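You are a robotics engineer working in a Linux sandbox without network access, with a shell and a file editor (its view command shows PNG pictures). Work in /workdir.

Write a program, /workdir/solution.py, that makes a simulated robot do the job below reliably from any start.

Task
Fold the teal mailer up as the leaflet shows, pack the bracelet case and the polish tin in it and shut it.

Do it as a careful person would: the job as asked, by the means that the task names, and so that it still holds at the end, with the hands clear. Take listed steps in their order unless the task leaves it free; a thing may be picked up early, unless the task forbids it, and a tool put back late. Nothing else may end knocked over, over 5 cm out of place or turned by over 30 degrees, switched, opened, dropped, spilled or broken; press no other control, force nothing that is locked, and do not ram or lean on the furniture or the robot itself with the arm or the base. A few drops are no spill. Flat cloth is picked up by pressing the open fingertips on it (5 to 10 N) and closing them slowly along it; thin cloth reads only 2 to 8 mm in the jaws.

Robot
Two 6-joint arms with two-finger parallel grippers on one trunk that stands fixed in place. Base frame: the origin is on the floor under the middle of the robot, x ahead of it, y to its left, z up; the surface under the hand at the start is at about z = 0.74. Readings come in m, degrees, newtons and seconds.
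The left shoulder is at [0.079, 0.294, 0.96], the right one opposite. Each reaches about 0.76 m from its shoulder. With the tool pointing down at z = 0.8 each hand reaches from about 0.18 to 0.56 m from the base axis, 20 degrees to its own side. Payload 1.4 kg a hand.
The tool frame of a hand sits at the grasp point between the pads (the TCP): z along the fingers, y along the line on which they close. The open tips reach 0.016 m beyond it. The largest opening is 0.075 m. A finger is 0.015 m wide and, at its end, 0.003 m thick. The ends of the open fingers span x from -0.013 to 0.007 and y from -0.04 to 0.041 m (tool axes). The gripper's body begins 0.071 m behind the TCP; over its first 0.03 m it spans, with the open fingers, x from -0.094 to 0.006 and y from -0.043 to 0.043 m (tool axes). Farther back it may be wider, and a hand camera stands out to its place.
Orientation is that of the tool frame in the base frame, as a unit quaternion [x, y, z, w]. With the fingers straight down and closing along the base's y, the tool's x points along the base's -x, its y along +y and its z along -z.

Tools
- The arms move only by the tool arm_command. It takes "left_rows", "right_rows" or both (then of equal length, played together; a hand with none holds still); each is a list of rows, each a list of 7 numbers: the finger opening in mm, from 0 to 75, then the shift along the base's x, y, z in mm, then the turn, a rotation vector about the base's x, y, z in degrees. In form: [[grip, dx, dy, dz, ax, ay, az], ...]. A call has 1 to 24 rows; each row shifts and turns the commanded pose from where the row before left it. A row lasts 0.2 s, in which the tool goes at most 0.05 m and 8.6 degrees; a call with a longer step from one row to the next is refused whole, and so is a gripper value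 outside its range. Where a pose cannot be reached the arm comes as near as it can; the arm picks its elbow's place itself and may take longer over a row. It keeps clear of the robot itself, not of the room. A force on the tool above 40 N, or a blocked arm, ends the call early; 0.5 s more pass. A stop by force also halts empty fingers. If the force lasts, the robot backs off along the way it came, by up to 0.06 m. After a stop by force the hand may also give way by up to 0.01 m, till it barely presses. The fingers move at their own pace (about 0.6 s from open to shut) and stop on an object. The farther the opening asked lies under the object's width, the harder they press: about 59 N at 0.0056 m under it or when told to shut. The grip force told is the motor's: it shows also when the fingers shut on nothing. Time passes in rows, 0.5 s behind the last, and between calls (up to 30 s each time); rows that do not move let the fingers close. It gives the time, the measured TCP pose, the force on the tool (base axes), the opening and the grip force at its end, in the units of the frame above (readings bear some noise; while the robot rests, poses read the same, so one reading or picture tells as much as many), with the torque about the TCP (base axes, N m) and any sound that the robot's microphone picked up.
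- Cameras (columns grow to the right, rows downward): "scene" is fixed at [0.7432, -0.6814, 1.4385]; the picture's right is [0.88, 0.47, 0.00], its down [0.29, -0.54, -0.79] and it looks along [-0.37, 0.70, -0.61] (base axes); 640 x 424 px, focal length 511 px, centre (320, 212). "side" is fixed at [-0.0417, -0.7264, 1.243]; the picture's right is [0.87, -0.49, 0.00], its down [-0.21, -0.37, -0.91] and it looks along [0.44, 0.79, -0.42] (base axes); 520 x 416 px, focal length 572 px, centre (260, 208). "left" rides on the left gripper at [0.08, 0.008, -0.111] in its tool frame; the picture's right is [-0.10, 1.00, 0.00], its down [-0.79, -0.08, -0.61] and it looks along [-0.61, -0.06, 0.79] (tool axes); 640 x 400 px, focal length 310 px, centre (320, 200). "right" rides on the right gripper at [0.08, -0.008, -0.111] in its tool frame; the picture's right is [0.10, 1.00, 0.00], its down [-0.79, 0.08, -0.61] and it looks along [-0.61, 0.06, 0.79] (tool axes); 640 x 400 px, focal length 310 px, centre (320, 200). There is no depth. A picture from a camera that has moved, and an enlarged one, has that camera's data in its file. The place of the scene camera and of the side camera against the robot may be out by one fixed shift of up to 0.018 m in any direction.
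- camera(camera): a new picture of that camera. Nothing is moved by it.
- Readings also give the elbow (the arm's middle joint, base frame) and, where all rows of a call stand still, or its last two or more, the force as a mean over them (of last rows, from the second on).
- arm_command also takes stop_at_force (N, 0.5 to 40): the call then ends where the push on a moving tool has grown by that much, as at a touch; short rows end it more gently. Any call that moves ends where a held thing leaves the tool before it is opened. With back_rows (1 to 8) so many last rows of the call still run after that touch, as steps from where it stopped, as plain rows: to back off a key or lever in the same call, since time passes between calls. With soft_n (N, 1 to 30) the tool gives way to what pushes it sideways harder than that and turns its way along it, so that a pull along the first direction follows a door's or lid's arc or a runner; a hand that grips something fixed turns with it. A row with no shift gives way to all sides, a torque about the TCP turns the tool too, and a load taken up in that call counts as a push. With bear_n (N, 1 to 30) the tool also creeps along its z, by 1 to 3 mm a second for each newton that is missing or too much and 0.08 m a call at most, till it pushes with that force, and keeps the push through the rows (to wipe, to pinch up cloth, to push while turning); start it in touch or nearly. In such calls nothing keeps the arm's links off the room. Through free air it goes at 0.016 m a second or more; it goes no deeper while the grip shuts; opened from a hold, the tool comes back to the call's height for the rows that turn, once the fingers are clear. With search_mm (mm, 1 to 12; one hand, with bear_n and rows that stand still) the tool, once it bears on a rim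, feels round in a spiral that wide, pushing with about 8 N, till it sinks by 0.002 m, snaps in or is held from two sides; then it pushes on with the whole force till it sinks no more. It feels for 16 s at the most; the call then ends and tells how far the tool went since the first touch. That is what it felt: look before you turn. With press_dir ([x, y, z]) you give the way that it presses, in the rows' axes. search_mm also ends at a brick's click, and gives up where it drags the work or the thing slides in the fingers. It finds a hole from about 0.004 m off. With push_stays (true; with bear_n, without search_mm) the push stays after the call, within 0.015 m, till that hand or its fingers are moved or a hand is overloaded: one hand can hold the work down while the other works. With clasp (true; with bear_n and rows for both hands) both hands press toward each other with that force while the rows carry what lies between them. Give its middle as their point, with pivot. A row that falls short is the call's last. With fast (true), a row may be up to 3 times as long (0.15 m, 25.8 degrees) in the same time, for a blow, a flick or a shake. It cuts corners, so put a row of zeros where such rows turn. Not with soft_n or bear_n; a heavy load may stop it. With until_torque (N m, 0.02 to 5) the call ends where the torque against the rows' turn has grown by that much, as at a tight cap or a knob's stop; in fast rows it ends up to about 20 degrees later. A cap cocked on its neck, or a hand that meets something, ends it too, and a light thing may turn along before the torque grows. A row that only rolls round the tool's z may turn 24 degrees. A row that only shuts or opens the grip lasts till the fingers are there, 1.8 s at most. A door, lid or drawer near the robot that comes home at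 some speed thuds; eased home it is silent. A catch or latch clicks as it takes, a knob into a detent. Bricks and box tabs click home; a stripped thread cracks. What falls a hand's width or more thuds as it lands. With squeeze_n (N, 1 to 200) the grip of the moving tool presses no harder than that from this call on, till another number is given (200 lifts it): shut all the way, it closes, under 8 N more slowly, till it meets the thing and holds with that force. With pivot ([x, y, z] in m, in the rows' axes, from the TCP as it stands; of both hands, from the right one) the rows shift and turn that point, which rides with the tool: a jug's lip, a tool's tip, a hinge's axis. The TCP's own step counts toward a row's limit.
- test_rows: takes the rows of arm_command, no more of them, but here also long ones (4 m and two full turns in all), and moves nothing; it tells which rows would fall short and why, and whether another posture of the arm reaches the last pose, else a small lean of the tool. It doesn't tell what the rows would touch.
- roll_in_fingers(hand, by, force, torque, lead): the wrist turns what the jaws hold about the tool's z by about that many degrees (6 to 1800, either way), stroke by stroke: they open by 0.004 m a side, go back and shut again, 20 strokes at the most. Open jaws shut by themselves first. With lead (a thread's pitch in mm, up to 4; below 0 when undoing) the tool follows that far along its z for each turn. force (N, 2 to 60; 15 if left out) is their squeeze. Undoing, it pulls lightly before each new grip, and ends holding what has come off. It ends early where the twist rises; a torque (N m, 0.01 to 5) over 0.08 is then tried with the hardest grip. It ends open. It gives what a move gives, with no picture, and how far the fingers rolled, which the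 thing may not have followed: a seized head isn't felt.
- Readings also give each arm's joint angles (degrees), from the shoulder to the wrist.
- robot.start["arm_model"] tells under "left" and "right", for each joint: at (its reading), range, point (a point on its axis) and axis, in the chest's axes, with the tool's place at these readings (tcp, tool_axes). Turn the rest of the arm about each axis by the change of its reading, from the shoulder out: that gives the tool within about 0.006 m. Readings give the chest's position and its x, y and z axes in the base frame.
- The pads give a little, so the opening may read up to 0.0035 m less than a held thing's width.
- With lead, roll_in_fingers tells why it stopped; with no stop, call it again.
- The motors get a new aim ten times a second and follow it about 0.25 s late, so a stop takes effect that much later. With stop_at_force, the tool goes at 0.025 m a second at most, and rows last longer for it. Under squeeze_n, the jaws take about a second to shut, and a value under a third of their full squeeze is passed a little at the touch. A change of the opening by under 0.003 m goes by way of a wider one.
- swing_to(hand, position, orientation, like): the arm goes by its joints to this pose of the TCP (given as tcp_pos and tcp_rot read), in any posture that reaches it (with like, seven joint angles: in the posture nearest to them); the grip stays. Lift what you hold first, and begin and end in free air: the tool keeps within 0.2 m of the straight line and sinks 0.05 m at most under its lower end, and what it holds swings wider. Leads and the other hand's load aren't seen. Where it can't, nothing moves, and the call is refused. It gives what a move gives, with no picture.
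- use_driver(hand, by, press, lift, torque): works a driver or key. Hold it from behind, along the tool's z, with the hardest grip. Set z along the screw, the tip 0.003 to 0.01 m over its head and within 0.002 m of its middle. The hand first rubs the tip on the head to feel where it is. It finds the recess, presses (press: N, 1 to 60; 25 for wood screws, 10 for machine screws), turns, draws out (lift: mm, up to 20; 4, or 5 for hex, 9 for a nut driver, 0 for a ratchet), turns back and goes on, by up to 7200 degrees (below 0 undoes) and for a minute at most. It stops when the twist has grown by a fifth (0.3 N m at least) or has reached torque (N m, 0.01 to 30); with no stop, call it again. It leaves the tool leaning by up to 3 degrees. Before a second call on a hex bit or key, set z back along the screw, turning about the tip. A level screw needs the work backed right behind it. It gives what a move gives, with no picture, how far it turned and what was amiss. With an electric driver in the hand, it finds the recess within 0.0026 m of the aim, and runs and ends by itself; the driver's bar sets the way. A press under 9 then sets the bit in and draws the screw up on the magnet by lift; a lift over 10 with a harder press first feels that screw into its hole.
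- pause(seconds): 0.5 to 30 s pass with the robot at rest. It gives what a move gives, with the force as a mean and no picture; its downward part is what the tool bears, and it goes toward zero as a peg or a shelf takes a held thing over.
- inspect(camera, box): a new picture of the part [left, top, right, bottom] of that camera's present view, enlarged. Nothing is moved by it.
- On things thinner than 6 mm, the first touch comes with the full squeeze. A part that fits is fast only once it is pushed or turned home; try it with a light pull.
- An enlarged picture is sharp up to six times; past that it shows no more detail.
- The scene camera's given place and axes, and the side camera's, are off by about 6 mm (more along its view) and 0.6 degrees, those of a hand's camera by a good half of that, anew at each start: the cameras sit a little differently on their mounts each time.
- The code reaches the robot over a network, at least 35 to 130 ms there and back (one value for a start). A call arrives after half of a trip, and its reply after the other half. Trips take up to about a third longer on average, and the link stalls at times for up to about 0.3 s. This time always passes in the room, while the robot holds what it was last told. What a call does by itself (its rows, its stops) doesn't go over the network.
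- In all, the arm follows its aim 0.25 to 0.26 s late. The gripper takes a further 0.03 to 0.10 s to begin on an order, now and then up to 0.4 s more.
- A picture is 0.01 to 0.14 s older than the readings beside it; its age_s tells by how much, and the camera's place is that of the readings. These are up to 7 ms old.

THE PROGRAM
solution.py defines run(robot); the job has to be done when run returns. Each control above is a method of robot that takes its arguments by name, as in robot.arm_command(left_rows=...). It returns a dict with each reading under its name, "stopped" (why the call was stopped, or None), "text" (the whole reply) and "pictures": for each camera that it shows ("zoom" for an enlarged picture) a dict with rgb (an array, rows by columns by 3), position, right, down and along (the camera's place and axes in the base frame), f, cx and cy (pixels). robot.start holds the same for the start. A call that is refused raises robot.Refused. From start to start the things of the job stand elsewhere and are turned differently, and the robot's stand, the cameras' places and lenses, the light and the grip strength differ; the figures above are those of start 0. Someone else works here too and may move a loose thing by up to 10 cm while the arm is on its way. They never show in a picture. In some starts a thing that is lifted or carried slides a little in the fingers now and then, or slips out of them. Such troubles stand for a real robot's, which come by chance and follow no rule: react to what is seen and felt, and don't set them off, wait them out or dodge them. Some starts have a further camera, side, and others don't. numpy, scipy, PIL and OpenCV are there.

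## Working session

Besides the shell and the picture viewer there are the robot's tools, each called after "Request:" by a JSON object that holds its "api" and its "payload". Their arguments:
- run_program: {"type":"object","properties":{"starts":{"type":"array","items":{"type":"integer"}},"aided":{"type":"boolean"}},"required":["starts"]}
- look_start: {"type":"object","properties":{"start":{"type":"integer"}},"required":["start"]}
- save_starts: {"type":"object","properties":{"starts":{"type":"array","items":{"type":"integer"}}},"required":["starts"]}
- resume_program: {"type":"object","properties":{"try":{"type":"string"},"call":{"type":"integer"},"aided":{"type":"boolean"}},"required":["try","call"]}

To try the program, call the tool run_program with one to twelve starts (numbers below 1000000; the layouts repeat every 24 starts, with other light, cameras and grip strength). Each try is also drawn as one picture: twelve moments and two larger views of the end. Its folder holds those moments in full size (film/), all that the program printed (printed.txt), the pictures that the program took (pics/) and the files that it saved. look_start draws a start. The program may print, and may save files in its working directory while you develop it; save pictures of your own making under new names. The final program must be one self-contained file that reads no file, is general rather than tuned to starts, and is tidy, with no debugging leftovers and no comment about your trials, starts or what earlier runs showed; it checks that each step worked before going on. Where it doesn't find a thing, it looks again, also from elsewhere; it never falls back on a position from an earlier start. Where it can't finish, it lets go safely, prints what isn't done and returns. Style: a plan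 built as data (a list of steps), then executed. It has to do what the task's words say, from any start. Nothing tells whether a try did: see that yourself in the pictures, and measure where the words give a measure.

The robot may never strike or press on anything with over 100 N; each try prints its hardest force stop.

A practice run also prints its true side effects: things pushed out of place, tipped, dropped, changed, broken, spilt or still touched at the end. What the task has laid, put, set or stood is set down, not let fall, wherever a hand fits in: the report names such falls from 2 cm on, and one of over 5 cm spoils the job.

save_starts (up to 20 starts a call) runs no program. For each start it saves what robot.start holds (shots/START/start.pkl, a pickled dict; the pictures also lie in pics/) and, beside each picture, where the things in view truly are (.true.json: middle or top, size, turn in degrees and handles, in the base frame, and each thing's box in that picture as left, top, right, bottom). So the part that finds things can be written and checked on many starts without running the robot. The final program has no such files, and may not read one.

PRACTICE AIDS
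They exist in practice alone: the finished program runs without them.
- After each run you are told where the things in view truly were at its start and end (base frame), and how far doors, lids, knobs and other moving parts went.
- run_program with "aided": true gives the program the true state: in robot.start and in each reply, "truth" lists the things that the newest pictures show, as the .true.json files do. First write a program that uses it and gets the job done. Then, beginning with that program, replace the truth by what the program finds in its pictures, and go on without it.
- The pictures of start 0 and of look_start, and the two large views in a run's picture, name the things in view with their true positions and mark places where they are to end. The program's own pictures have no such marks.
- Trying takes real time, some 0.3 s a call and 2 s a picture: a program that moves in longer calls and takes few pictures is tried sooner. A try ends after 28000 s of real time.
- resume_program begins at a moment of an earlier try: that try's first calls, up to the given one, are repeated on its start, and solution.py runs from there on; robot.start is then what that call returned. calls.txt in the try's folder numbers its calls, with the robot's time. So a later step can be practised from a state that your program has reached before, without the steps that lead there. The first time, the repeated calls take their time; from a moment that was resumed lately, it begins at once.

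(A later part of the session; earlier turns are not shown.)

```bash
cd /workdir; sed -n 262,331p src/d_track.py; grep -h "in hand" runs/07[456]_start*/log.txt | awk '{print $3,$4,$5,$6,$NF}' | sort | awk '$NF<45' | tr '\n' ';' | cut -c1-900; ls runs/076_start16/pics | grep -E "^56[0-9]"
```

```text
            return float(self.grid[(self.bare.sum(1) > 60).argmax(), 0, 0])
        xs, weights = np.array(self.edges).T
        support = (abs(xs[:, None] - xs) < 15) * weights
        return float(np.average(xs, weights=support[support.sum(1).argmax()]))

    def covered(self, points):
        """The share of these points at which the table was not seen bare."""
        i, j = np.int32((points[:, :2] - self.CORNER) / self.CELL).clip(0, np.array(self.SHAPE) - 1).T
        return 1 - self.bare[i, j].mean()


def red_tint(red, green, blue):
    excess = red - np.maximum(green, blue)
    return excess * (excess > 0.35 * red + 8) * (abs(green - blue) < 0.25 * excess + 10)


def blue_tint(red, green, blue):
    excess = blue - np.maximum(red, green)
    return excess * (excess > 0.14 * blue + 6)


class Thing:
    """A flat thing to be packed, known by the colour and shape of its top."""
    HEIGHT = 17

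    def __init__(self, name, length, width, tint):
        self.name, self.length, self.width, self.tint = name, length, width, tint
        self.round = length == width
        turns = np.arange(0, 360, 15)
        self.outline = (np.c_[cosd(turns), sind(turns), 0 * turns] if self.round
                        else np.array([(1, 1, 0), (-1, 1, 0), (-1, -1, 0), (1, -1, 0)])) * [length / 2, width / 2, 0]
        self.pose, self.in_hand, self.ruled_out, self.edge = None, None, [], 150

    def footprint(self):
        return apply(self.pose, self.outline)

    def match(self, view, plane, span, cell, yaws):
        """The best place for the top in a plane, and its score: about the share of the top that is seen there."""
        count = int(2 * span / cell) + 1
        grid = apply(plane, level_grid(np.array([-span, -span]), cell, (count, count), 0))
        pixels = view.project(grid)
        known = sample(1 - view.hidden, pixels) * (view.depth(grid) > 30)
        tint = self.tint(*sample(view.rgb, pixels).transpose(2, 0, 1)) * known
        tint *= (grid[..., 0] > self.edge - 25) & (grid[..., 0] < 760) & (abs(grid[..., 1]) < 620)
        for point in self.ruled_out:
            tint *= np.linalg.norm(grid - point, axis=2) > 45
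        if np.count_nonzero(tint) * cell ** 2 < 250:
            return 0.0, plane
        shaded = np.linalg.norm(grid - view.pose[:3, 3], axis=2) < 290
        top = np.uint8(tint > np.where(shaded, 0.1, 0.5) * np.percentile(tint[tint > 0], 70))
        for contour in cv2.findContours(top, cv2.RETR_EXTERNAL, cv2.CHAIN_APPROX_SIMPLE)[0]:
            cv2.fillConvexPoly(top, cv2.convexHull(contour), 1)
        seen, half, best = np.float32(known * (2.0 * top - 1)), int((0.53 * self.length + 10) / cell), (0.0, plane)
        for yaw in [0] if self.round else yaws:
            corners = (self.outline @ rot(yaw * Z).T)[:, 1::-1] * (0.88 if self.round else 0.98) / cell + half
            inside = cv2.fillPoly(np.zeros((2 * half + 1,) * 2, np.uint8), [np.int32(corners * 16)], 1, shift=4)
            ring = cv2.dilate(inside, np.ones((int(12 / cell) | 1,) * 2, np.uint8)) - inside
            scores = (cv2.matchTemplate(seen, np.float32(inside), cv2.TM_CCORR)
                      - cv2.matchTemplate(np.float32(top), np.float32(ring), cv2.TM_CCORR)) / inside.sum()
            _, score, _, (j, i) = cv2.minMaxLoc(cv2.GaussianBlur(scores, (0, 0), 1.5 / cell))
            if score > best[0]:
                best = score, plane @ frame(rot(yaw * Z), ((i + half) * cell - span, (j + half) * cell - span, 0))
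        return best

    def spot(self, view, near=(450, 0), span=660):
        """Look for the thing lying at the table's level: (score, pose)."""
        score, pose = self.match(view, frame(p=(*near, TABLE + self.HEIGHT)), span, 3, range(0, 180, 6))
        return self.match(view, pose, 95, 1, range(-5, 6)) if score > 0.25 else (0.0, pose)


0.4 [39.7 -0.2 0. 41.3;0.4 [39.7 0.7 0. 41.5;0.5 [ 1.7 -0.2 41.5;0.5 [-0.2 -0.2 -0. 41.5;0.5 [-1.2 1.7 0. 41.7;0.6 [-1.2 0.7 -0. 41.1;0.6 [-1.2 1.7 0. 41.6;0.6 [-3.2 0.7 0. 41.7;0.6 [0.7 1.7 0. 41.7;0.7 [ 2.7 -2.2 41.7;0.7 [-0.2 0.7 0. 41.1;0.7 [-1.2 -0.2 -0. 41.2;0.7 [-1.2 0.7 0. 41.6;0.7 [-2.2 -1.2 0. 41.3;0.7 [-2.2 0.7 0. 41.2;0.7 [-2.2 1.7 0. 41.7;0.7 [3.7 0.7 0. 41.2;0.8 [ 0.7 -0.2 41.3;0.8 [ 0.7 -0.2 41.5;0.8 [ 0.7 0.7 41.3;0.8 [ 1.7 -0.2 41.2;0.8 [ 1.7 -1.2 41.5;0.8 [ 3.7 -0.2 41.6;0.8 [ 3.7 0.7 41.6;0.8 [ 4.7 -0.2 41.5;0.8 [ 6.7 -0.2 41.5;0.8 [ 7.7 -0.2 41.5;0.8 [-0.2 -0.2 0. 41.4;0.8 [-0.2 -0.2 0. 41.4;0.8 [-0.2 -0.2 0. 41.5;0.8 [-0.2 0.7 0. 41.5;0.8 [-0.2 0.7 0. 41.7;0.8 [-0.2 1.7 0. 41.4;0.8 [-1.2 -0.2 0. 41.0;0.8 [-1.2 -0.2 0. 41.7;0.8 [-1.2 -2.2 0. 41.5;0.8 [-1.2 1.7 0. 41.4;0.8 [-1.2 1.7 0. 41.4;0.8 [-1.2 1.7 0. 41.9;0.8 [-2.2 1.7 0. 41.2;0.8 [0.7 0.7 0. 41.5;0.8 [0.7 1.7 0
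562_right.json
562_right.png
566_zoom.json
566_zoom.png
```

```bash
cd /workdir; ls; wc -l src/*
```

```text
__pycache__
dat.sh
dev
exp
fin.sh
final_v1.py
mk.sh
montage.py
pics
r.sh
runs
shots
solution.py
src
src_bak_068
src_bak_073
src_bak_074
src_bak_075
src_old
st.sh
start0
v.sh
    88 src/a_geom.py
   146 src/b_robot.py
   181 src/c_card.py
   331 src/d_track.py
   635 src/e_ops.py
   141 src/f_pack.py
   423 src/g_job.py
   102 src/y_dev.py
  2047 total
```

```bash
cd /workdir; cat src/f_pack.py; cat src/g_job.py
```

```text
# ---------------------------------------------------------------- picking up and setting down

class Carrier(Folder):
    GRASP_DEPTH = 12

    def see(self, camera):
        view = self.link.picture(camera)
        self.state.prepare(view, camera)
        return view

    def go(self, arm, poses, grip, **options):
        """Move through tool poses of the base frame."""
        self.move({arm: [way(self.local(pose), grip) for pose in poses]}, **options)

    def find(self, thing):
        """Look for a thing with every camera, then with each hand's from several places."""
        places = [None] + [(arm, hand((x, y * arm.side, TABLE + 210), bulk, lean(bulk, 10)))
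                           for x, y, turn in ((300, 300, 0), (330, 330, 45), (300, 230, -45)) for arm in self.link.arms.values()
                           for bulk in [rot(turn * arm.side * Z) @ N]]
        for place in places:
            if place:
                self.go(place[0], [place[1]], 75)
            cameras = [place[0].name] if place else [*self.fixed, *self.link.arms]
            score, pose = max((thing.spot(self.see(camera)) for camera in cameras), key=lambda found: found[0])
            if place:
                self.park(place[0])
            if score > 0.4:
                thing.pose = pose
                self.peek_thing(thing, score)  #dev
                return
        thing.ruled_out = []
        raise Trouble(f'the {thing.name} was not found')

    def sight(self, arm, thing):
        """Look at a thing from the hand; returns how far it is from where it was thought to be, or None."""
        score, pose = thing.spot(self.see(arm.name), thing.pose[:2, 3], 230)
        if score < 0.35:
            return None
        moved, thing.pose = np.linalg.norm(pose[:3, 3] - thing.pose[:3, 3]), pose
        self.peek_thing(thing, score)  #dev
        return moved if score > 0.6 else max(moved, 20)

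    def choose_grasp(self, arm, thing, others):
        """(tool pose, pitch) of the most upright grasp that the arm can reach, or None."""
        middle = thing.pose[:3, 3] - Z * self.GRASP_DEPTH
        radial = unit((middle - arm.shoulder) * [1, 1, 0])
        bulks = [rot(turn * Z) @ radial for turn in (0, 30, -30, 60, -60, 90, -90)] if thing.round else [
            s * thing.pose[:3, 0] for s in (1, -1)]
        options = []
        for pitch in (0, 15, 30):
            for bulk in bulks:
                pose = hand(middle, bulk, lean(bulk, pitch))
                if arm.margin(pose, frame(p=Z * 70) @ pose) > 3:
                    fingers = [middle + s * (thing.width / 2 + 14) * pose[:3, 1] for s in (1, -1)]
                    room = min([12] + [gap(other.footprint(), finger) for other in others for finger in fingers])
                    options.append((pitch - 5 * room + 0.1 * len(options), pose, pitch))
        return min(options, key=lambda option: option[0])[1:] if options else None

    def tow(self, arm, thing):
        """Draw a thing that is too far or too near to a better place with a fingertip on its top."""
        offset = (thing.pose[:3, 3] - arm.shoulder) * [1, 1, 0]
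        radial, far = unit(offset), np.linalg.norm(offset) > 380
        heading, length = radial * (-120 if far else 85), thing.pose[:3, 0]
        spot = thing.pose[:3, 3] + np.sign(length @ heading) * length * (thing.length - thing.width) * 0.3

        def at(height, part=0):
            return hand(spot + Z * height + heading * part, radial, lean(radial, 35 if far else -10))
        if arm.margin(at(0)) < -15:
            thing.ruled_out.append(thing.pose[:3, 3])
            raise Trouble(f'the {thing.name} cannot be reached')
        self.go(arm, [at(50), at(10)], 0, squeeze_n=200)
        self.go(arm, [at(-13), at(-13, 1), at(10, 1)], 0, step=14)
        self.go(arm, [at(80, 1.3)], 75)
        thing.pose = frame(p=heading * 0.9) @ thing.pose
        self.sight(arm, thing)

    def pick(self, arm, thing, others):
        """Take a thing up by its middle; returns the hand's pitch."""
        height = 75
        for _ in range(8):
            grasp = self.choose_grasp(arm, thing, others)
            if grasp is None:
                self.tow(arm, thing)
                continue
            self.hover(arm, way(self.local(frame(p=Z * height) @ grasp[0]), 75), squeeze_n=200)
            moved = self.sight(arm, thing)
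            if moved is None:
                thing.ruled_out.append(thing.pose[:3, 3])
                raise Trouble(f'the {thing.name} is not where it was seen')
            if height < 75 and moved < 8:
                break
            height = 35 if moved < 25 else 75
        else:
            raise Trouble(f'the hand could not get over the {thing.name}')
        pose, pitch = self.choose_grasp(arm, thing, others) or grasp
        if np.linalg.norm(rotvec(pose[:3, :3] @ grasp[0][:3, :3].T)) > 12:
            pose, pitch = frame(p=thing.pose[:3, 3] - Z * self.GRASP_DEPTH - apply(grasp[0], TIP)) @ grasp[0], grasp[1]
        self.go(arm, [frame(p=Z * 20) @ pose, pose], min(75, thing.width + 22), step=15)
        self.settle(arm, way(self.local(pose), 0))
        self.shift(arm, grip=0, rows=1, squeeze_n=40)
        self.shift(arm, rows=2)
        thing.in_hand = inv(pose) @ frame(hand((0, 0, 0), -pose[:3, 0] * [1, 1, 0], Z)[:3, :3], thing.pose[:3, 3])
        arm.load = apply(thing.in_hand, np.r_[thing.outline, thing.outline - Z * thing.HEIGHT])
        self.check_hold(arm, thing)
        self.go(arm, [frame(p=Z * 35) @ pose], 0, step=15)
        self.check_hold(arm, thing)
        return pitch

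    def check_hold(self, arm, thing):
        if abs(arm.width - thing.width + 1) > 5:
            raise Trouble(f'the fingers do not hold the {thing.name}')

    def slid(self, arm, thing):
        """How far the thing has slid along the jaws, in the tool's frame."""
        load, arm.load = arm.load, None
        view, plane = self.see(arm.name), self.state.tool(arm) @ thing.in_hand
        arm.load = load
        score, pose = thing.match(view, plane, thing.length * 0.53 + 50, 1, [0])
        log('   in hand', score, apply(inv(plane), pose[:3, 3]), arm.width)  #dev
        return thing.in_hand[:3, 0] * apply(inv(plane), pose[:3, 3])[0] * (score > 0.3)

    def set_down(self, arm, thing, goal, height, opening):
        """Carry the thing at a height to a tool pose, given as a function, and let go once it stands."""
        self.rise(arm, height)
        self.go(arm, [frame(p=Z * height) @ goal()], 0)
        self.check_hold(arm, thing)
        if height > 50:
            self.look(arm)
        pose = goal() @ frame(p=-self.slid(arm, thing))
        self.go(arm, [frame(p=Z * height) @ pose], 0)
        self.settle(arm, raised(way(self.local(pose), 0), height))
        self.go(arm, [frame(p=Z * 8) @ pose], 0, step=15)
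        self.settle(arm, raised(way(self.local(pose), 0), 8))
        self.check_hold(arm, thing)
        self.shift(arm, -Z * 11)
        self.peek('set', arm)  #dev
        self.shift(arm, grip=thing.width + opening, rows=4, squeeze_n=200)
        arm.load, thing.pose = None, goal() @ thing.in_hand
        self.withdraw(arm, height + 10)


# ---------------------------------------------------------------- the job

class Job(Carrier):
    SIDE_HINGE = {'near side': (86, -42, 0), 'far side': (-86, -42, 0)}
    WALL_SHAPES = [{'front wall': (90, 1), 'wall top': (82, 2), 'inner wall': (98, 2)},
                   {'front wall': (50, 9), 'wall top': (38, 8), 'inner wall': (60, 18)},
                   {'front wall': (47, 7), 'wall top': (38, 9), 'inner wall': (8, 6)},
                   {'front wall': (47, 7), 'wall top': (4, 3), 'inner wall': (2, 2)}]
    LID_SHAPES = [{'back wall': (88, 1.5), 'lid': (90, 4), 'flap': (88, 2)},
                  {'back wall': (84, 4), 'lid': (60, 9), 'flap': (65, 6)},
                  {'back wall': (50, 7), 'lid': (45, 10), 'flap': (65, 6)},
                  {'back wall': (43, 6), 'lid': (5, 10), 'flap': (62, 5)}]

    def __init__(self, robot):
        super().__init__(robot)
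        self.table, self.edge, self.done = Table(), None, set()
        self.things = {'bracelet case': Thing('bracelet case', 125, 42, red_tint),
                       'polish tin': Thing('polish tin', 52, 52, blue_tint)}
        self.attempt, self.shapes = 0, [{}]

    # ---- checks

    def noted(self, what):
        return what in self.done

    def bent(self, name, least, most=125):
        return self.state.sigma(name) < Tracker.DOUBT and least <= self.state[name] <= most

    def upright(self, name):
        return self.bent(name, 84 - 3 * self.attempt)

    def work_place(self):
        """Square to the table, with the near side over its edge if the hands can work there."""
        x = np.clip(395, self.edge + 82, self.edge + 130) if self.edge > 240 else 385
        return np.array([0, x, 35 * self.front.side])

    def squared(self):
        return (abs(self.state['place'] - self.work_place()) < np.array([3, 6, 14]) * (1 + 0.3 * self.attempt)).all()

    def lid_place(self):
        """Where the back hand can get round the lid."""
        return np.array([0, max(np.clip(self.edge + 190, 395, 415), self.edge + 85), 120 * self.front.side])

    def placed(self, slack=1):
        return (abs(self.state['place'] - self.lid_place()) < np.array([8, 15, 20]) * (slack + 0.3 * self.attempt)).all()

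    def clearance(self, thing, pose):
        """The least distance of a thing at this pose from the blank's way to the work place and from the room for work."""
        moves = [self.state.place() @ M for phase in self.glide(self.work_place()) for M in phase]
        swept, outline = np.concatenate([apply(M, CARD.points[::4]) for M in moves]), apply(pose, thing.outline)
        return min((outline[:, 1] * self.front.side).min() - 285, *(gap(swept, p) for p in np.r_[outline, pose[None, :3, 3]]))

    def is_aside(self, thing):
        return (thing.pose is not None and self.clearance(thing, thing.pose) > 8
                and (self.choose_grasp(self.front, thing, []) or (None, 90))[1] < 20)

    def all_aside(self):
        return all(map(self.is_aside, self.things.values()))

    def packed(self, name):
        thing = self.things[name]
        if thing.pose is None or name not in self.done:
            return False
        outline = apply(inv(self.state.place()), thing.footprint())
        return abs(outline[:, 0]).max() < 78 and abs(outline[:, 1]).max() < 60

    def curled(self):
        return self.state['wall top'] + self.state['inner wall'] > 25

    def latched(self):
        return self.link.clicks >= 2

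    def lid_down(self):
        return self.bent('back wall', 80) and self.bent('lid', 78)

    # ---- steps

    def get_bearings(self):
        """Find the blank, calibrate the cameras and joints on it, and map the table."""
        if self.attempt:
            self.park(self.front, self.back)
        views = {camera: self.link.picture(camera) for camera in self.fixed}
        _, mirror, *place = max(self.state.find_mailer(view, camera, (1, -1), np.array([430, 0])) for camera, view in views.items())
        self.state.mirror[1, 1] = mirror
        self.state.expect('place', place, [2, 20, 20])
        self.back, self.front = (self.link.arms[name] for name in ('right', 'left')[::mirror])
        if not self.survey():
            raise Trouble('the blank was not found')
        seen = dict.fromkeys(self.link.arms, 0)

        def look(camera):
            view = self.link.picture(camera)
            if self.state.update(view, camera):
                self.state.prepare(view, camera)
                self.table.add(view, self.state['place'][1])
                seen[camera] = seen.get(camera, 0) + 1
        for arm in self.link.arms.values():
            self.state.find_lens(arm)
            look(arm.name)
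        for near, apart, height, yaw, pitch in ((80, 170, 190, 0, 0), (50, 150, 130, 55, 20), (30, 170, 110, 80, -5)):
            _, x, y = self.state['place']
            ways = {}
            for arm in self.link.arms.values():
                spot = (np.clip(x - near, 290, 400), np.clip(arm.side * (y - 40 * mirror) + apart, 60, 330) * arm.side, TABLE + height)
                bulk = rot(-arm.side * yaw * Z) @ N
                ways[arm] = [way(self.local(hand(spot, bulk, lean(bulk, pitch))), 75)]
            self.move(ways)
            for camera in self.link.arms:
                look(camera)
        self.park(self.front, self.back)
        for camera in self.fixed:
            look(camera)
        self.edge = self.table.edge()
        for thing in self.things.values():
            thing.edge = self.edge
        log('   edge', self.edge, np.array(self.table.edges).T, seen)  #dev
        if min(seen['left'], seen['right']) >= 2:
            self.done.add('bearings')

    def free_spot(self, thing, pitch, arms, ys, merit):
        """The best tool pose, by a merit of the thing's pose, at which these arms can set it down on a free spot."""
        others, options = [other for other in self.things.values() if other is not thing], []
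        for x in np.arange(max(self.edge + 25 + thing.length / 2, 310), 545, 15):
            for y in ys:
                pose = frame(p=(x, y, TABLE + thing.HEIGHT))
                outline = apply(pose, thing.outline)
                room = min(gap(outline, p) for other in others for p in np.r_[other.footprint(), other.pose[None, :3, 3]])
                options.append((merit(pose) + 3 * min(room, 45), x, y))
        for _, x, y in sorted(options, reverse=True):
            poses = [hand((x, y, TABLE + thing.HEIGHT - self.GRASP_DEPTH), N, lean(N, p)) for p in (pitch, 0, 20)]
            if arms[0].margin(poses[0], frame(p=Z * 70) @ poses[0]) > 2 and all(max(map(arm.margin, poses[1:])) > 4 for arm in arms[1:]):
                return poses[0]
        raise Trouble(f'there is no room for the {thing.name}')

    def shelve(self, thing):
        """Take a thing to the side of the front hand, by way of the middle if it lies on the other side."""
        def middle(pose):
            n, v, _ = apply(inv(self.state.place()), pose[:3, 3])
            return 5 * min(0, max(abs(n) - 100, abs(v) - 90)) - 0.3 * abs(pose[1, 3]) - 0.3 * abs(pose[0, 3] - 340)

        def aside(pose):
            around = apply(pose, np.concatenate([thing.outline * s for s in (0.4, 0.8, 1.25)]))
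            return (4 * min(self.clearance(thing, pose), 25) - 60 * self.table.covered(around)
                    - 0.1 * np.linalg.norm(pose[:2, 3] - [390, 350 * self.front.side]))
        others = [other for other in self.things.values() if other is not thing]
        legs = [((self.front, self.front), np.arange(335, 460, 20) * self.front.side, aside)]
        if thing.pose[1, 3] * self.front.side < 0 and not self.choose_grasp(self.front, thing, others):
            legs.insert(0, ((self.back, self.front), np.arange(-140, 141, 20), middle))
        for arms, ys, merit in legs:
            pitch = self.pick(arms[0], thing, others)
            pose = self.free_spot(thing, pitch, arms, ys, merit)
            self.set_down(arms[0], thing, lambda: pose, 40, 20)
            self.shift(arms[0], Z * 25, 75)
            self.sight(arms[0], thing)
            if arms[0] is self.back:
                self.park(self.back)

    def set_aside(self):
        for thing in self.things.values():
            self.find(thing)
        for thing in sorted(self.things.values(), key=lambda thing: -thing.pose[1, 3] * self.front.side):
            if not self.is_aside(thing):
                self.shelve(thing)
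        self.rise(self.front, 110)
        self.disturb()
        self.survey()

    def square_blank(self):
        self.drag(self.work_place(), self.edge)
        self.park(self.front, self.back)
        self.survey()

    def lift_near_side(self):
        overhang = self.state['place'][1] - 143 < self.edge - 4
        self.pinch(self.front, 'near side', self.SIDE_HINGE['near side'], 57, V, *((26, -9) if overhang else (30, -2)))

    def lift_panel(self, name):
        """Hold a side or a wing on the table and lift the blank by the opposite side."""
        n, wall = (1, 'far side') if 'near' in name else (-1, 'near side')
        self.pin(self.back, (100 * n, 55) if 'side' in name else (97 * n, 190), V, -V, height=100)
        pose = self.grasp_wall(self.front, wall, -33, V, 8 if n > 0 else 28)
        self.hoist(self.front, wall, pose, {name: 42, wall: 0 if self.latched() else -13}, self.back)
        self.let_go(self.front)
        if not self.latched():
            self.state.loosen('far wing' if 'side' in name else 'far side', 5)
        self.measure(self.front if 'side' in name else self.back, name, 18, 50)

    def fold_side(self, name):
        far = name == 'far side'
        if self.state[name] < (14 if far else 11):
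            return self.lift_panel(name) if far else self.lift_near_side()
        self.pin(self.back, (30 if far else -10, 95), V)
        self.crease(self.front, name, self.SIDE_HINGE[name], 57, V, 170 if self.state[name] > 60 else 160, 20 if far else 10)
        self.rise(self.back)

    def fold_ear(self, name):
        arm = self.front if 'front' in name else self.back
        holder, away = self.other(arm), -outward(name)
        if apply(self.pose(arm), TIP) @ away > -40:
            self.park(arm)
        self.pin(holder, (10, 90 * away[1]), away, height=100)
        self.ear(arm, name, 152 + 4 * self.attempt)
        self.rise(holder, 110)

    def straighten_side(self, name):
        self.park(self.back)
        self.straighten(self.front, name)

    def lift_front_wall(self):
        self.park(self.back)
        pose = self.grasp_wall(self.front, 'near side', -10, V, -10)
        self.hoist(self.front, 'near side', pose, {'front wall': 45})
        self.let_go(self.front)
        self.measure(self.front, 'front wall', 20, 60)

    def hold_floor(self):
        self.hover(self.front, way(hand((0, -200, 130), -N, lean(V, 20)), self.front.grip))
        self.pin(self.back, (0, 18), V, -V, 33, force=9, height=100)

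    def fold_front_wall(self):
        self.hold_floor()
        self.raise_front(self.front)
        self.rise(self.back, 110)
        self.park(self.back)
        self.overlook(self.front, -20)
        self.measure(self.front, 'front wall', 49, 100)

    def crease_wall_top(self):
        self.park(self.back)
        self.shapes = self.WALL_SHAPES[2:]
        self.curl(self.front)
        self.overlook(self.front, -20)
        self.recognise(self.shapes, self.front)

    def roll_front_wall(self):
        if not self.curled():
            self.crease_wall_top()
        self.hold_floor()
        self.shapes = self.WALL_SHAPES
        self.roll_in(self.front, self.back)
        for name in ('front wall', 'near side', 'far side', 'near front ear', 'far front ear'):
            self.state.expect(name, 90, 1.5)
        self.done.add('rolled')

    def click_tabs(self):
        if self.state['front wall'] < 75:
            self.roll_front_wall()
        elif self.attempt:
            self.approach(self.front, self.astride(20, 40), 70, squeeze_n=200)
        self.latch(self.front, 9 + self.attempt)
        self.disturb(8)
        if self.latched():
            self.shapes = [dict.fromkeys(('front wall', 'wall top', 'inner wall'), (90, 0.5))]
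        self.recognise(self.shapes, self.front)

    def fold_wing(self, name):
        n = 1 if name == 'near wing' else -1
        if self.state[name] < 11:
            return self.lift_panel(name)
        self.pin(self.front, (-15 if n > 0 else 30, 148), -V, tilt=35, height=120)
        self.crease(self.back, name, (82.3 * n, 203, 0), 51.7, -V, 168 + 2 * self.attempt, 25 if n > 0 else 30, 3)
        self.rise(self.front, 120)
        self.park(self.back)

    def slide_tray(self):
        goal, pose = self.lid_place(), self.grasp_wall(self.front, 'near side', -25, V, 28)
        points = [way(M @ pose, 0) for phase in self.glide(goal) for M in phase]
        self.move({self.front: points})
        self.settle(self.front, points[-1])
        self.state.expect('place', goal, [2.5, 6, 6])
        self.let_go(self.front)
        self.look(self.front)

    def lift_back_wall(self):
        """Tip the tray back on its lid."""
        pose = self.grasp_wall(self.front, 'near side', -10, V, 30)
        self.hoist(self.front, 'near side', pose, {'back wall': 50})
        self.let_go(self.front)
        self.rise(self.front, 130)
        self.measure(self.front, 'back wall', 16, 50)

    def fold_flap(self):
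        self.sweep_flap(self.back, self.front, 110 + 5 * self.attempt)
        self.park(self.front)
        self.overlook(self.back, 140)
        self.measure(self.back, 'flap', 61)

    def fold_back_wall(self):
        self.raise_lid(self.back, self.front)
        self.park(self.front, self.back)
        self.survey()

    def pack(self, name, v, bulk, roll):
        thing, arm = self.things[name], self.front
        others = [other for other in self.things.values() if other is not thing]
        if self.attempt:
            self.find(thing)
        if thing.pose[1, 3] * arm.side < 0:
            self.shelve(thing)
        self.rise(arm, 130)
        pitch = self.pick(arm, thing, others)

        def goal():
            spot = (0, v, 1 + thing.HEIGHT - self.GRASP_DEPTH + thing.width / 2 * sind(roll))
            return self.state.place() @ hand(spot, bulk, lean(bulk, pitch) + V * sind(roll)) @ self.state.mirror
        self.set_down(arm, thing, goal, 80, 7)
        self.rise(arm, 110, 75)
        self.disturb(3)
        self.look(arm)
        if self.sight(arm, thing) is not None:
            self.done.add(name)

    def close_lid(self):
        self.shapes = self.LID_SHAPES
        if not self.placed(2.5):
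            self.slide_tray()
        trim = self.lower_lid(self.back, self.front)
        for reach in (-52, -49, -47):
            if self.tuck(self.front, self.back, trim, reach):
                break
            self.move({self.back: [self.cradle(31)]}, {self.back: trim}, step=12)
            self.state.expect('lid', 60, 4)
        self.bear_down(self.back)
        self.park(self.back)
        self.hover(self.front, way(hand((70, -30, 190), -N), 75))
        self.peek('free', at=(0, 0, 60), half=150)  #dev
        self.recognise(self.shapes, self.front)

    def press_home(self):
        if not self.lid_down():
            self.close_lid()
        self.press_lid(self.front)
        self.hover(self.front, way(hand((70, 0, 150), -N), 75))
        self.recognise(self.shapes, self.front)
        verdicts = [self.boxed(self.front.name)]
        self.park(self.front)
        self.peek('end', at=(0, 0, 60), half=150)  #dev
        verdicts += [self.boxed(camera) for camera in self.fixed]
        if True in verdicts and False not in verdicts:
            self.done.add('shut')

    def stand_clear(self):
        """Put down what is carried, let go and take the hands out of the way."""
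        for arm in self.link.arms.values():
            arm.command = arm.pose.copy()
            if arm.load is not None and arm.width > 20:
                self.shift(arm, -Z * np.clip(apply(self.pose(arm), TIP)[2] - 4, 0, 200), rows=8, stop_at_force=12)
            arm.load = None
            with suppress(Bump):
                self.shift(arm, grip=min(75, arm.width + 12), rows=3, squeeze_n=200)
            with suppress(Bump):
                self.withdraw(arm, 60)
            with suppress(Bump):
                self.rise(arm, 170)
        self.park(self.front, self.back)

    def recover(self):
        """Get clear and find the mailer again."""
        self.stand_clear()
        self.disturb(8)
        self.state.loosen('creases', 2)
        self.recognise(self.shapes)
        self.overlook(self.front, -40)
        self.recognise(self.shapes, self.front)


# Each step: what it is for, how it is done, how one tells that it is done, and how often it may be tried.
PLAN = [
    ('find the blank', (Job.get_bearings,), (Job.noted, 'bearings'), 3),
    ('set the case and the tin aside', (Job.set_aside,), (Job.all_aside,), 6),
    ('square the blank', (Job.square_blank,), (Job.squared,), 6),
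    ('fold the near side up', (Job.fold_side, 'near side'), (Job.bent, 'near side', 74), 15),
    ('lift the far wing', (Job.lift_panel, 'far wing'), (Job.bent, 'far wing', 13), 3),
    ('fold the far side up', (Job.fold_side, 'far side'), (Job.bent, 'far side', 74), 7),
    ('set the near side upright', (Job.fold_side, 'near side'), (Job.bent, 'near side', 74), 2),
    *[(f'fold the {ear} in', (Job.fold_ear, ear), (Job.bent, ear, 68), 3)
      for ear in ('near front ear', 'far front ear', 'near back ear', 'far back ear')],
    ('lift the front wall', (Job.lift_front_wall,), (Job.bent, 'front wall', 12), 3),
    *[(f'straighten the {side}', (Job.straighten_side, side), (Job.upright, side), 3) for side in ('far side', 'near side')],
    ('fold the front wall up', (Job.fold_front_wall,), (Job.bent, 'front wall', 38), 3),
    ('crease the wall top', (Job.crease_wall_top,), (Job.curled,), 3),
    ('roll the inner wall over the ears', (Job.roll_front_wall,), (Job.noted, 'rolled'), 3),
    ('click the tabs home', (Job.click_tabs,), (Job.latched,), 5),
    ('fold the far wing', (Job.fold_wing, 'far wing'), (Job.bent, 'far wing', 88), 6),
    ('slide the tray along', (Job.slide_tray,), (Job.placed,), 4),
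    ('fold the near wing', (Job.fold_wing, 'near wing'), (Job.bent, 'near wing', 88), 8),
    ('lift the back wall', (Job.lift_back_wall,), (Job.bent, 'back wall', 10), 3),
    ('fold the flap', (Job.fold_flap,), (Job.bent, 'flap', 50), 4),
    ('fold the back wall up', (Job.fold_back_wall,), (Job.bent, 'back wall', 25), 2),
    ('pack the bracelet case', (Job.pack, 'bracelet case', 27, -N, 10), (Job.packed, 'bracelet case'), 5),
    ('pack the polish tin', (Job.pack, 'polish tin', -27, V, 0), (Job.packed, 'polish tin'), 5),
    ('lead the lid over and tuck the flap in', (Job.close_lid,), (Job.lid_down,), 4),
    ('press the lid shut', (Job.press_home,), (Job.noted, 'shut'), 2),
]


def carry_out(job, action, check, tries):
    """Try a step till its check holds; returns None, or why it does not."""
    reason = 'it did not take'
    for job.attempt in range(tries):
        if check[0](job, *check[1:]):
            return None
        try:
            action[0](job, *action[1:])
        except (Trouble, np.linalg.LinAlgError) as trouble:
            reason = str(trouble)
            log('!! trouble', reason)  #dev
            with suppress(Trouble):
                job.recover()
    return None if check[0](job, *check[1:]) else reason


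def run(robot):
    job = Job(robot)
    for index, (purpose, *step) in enumerate(PLAN):
        reason = carry_out(job, *step)
        if reason:
            with suppress(Trouble):
                job.stand_clear()
            print(f'Could not {purpose}: {reason}.')
            print('Not done:', '; '.join(left[0] for left in PLAN[index:]) + '.')
            return
    print('The mailer is folded, packed and shut.')
```

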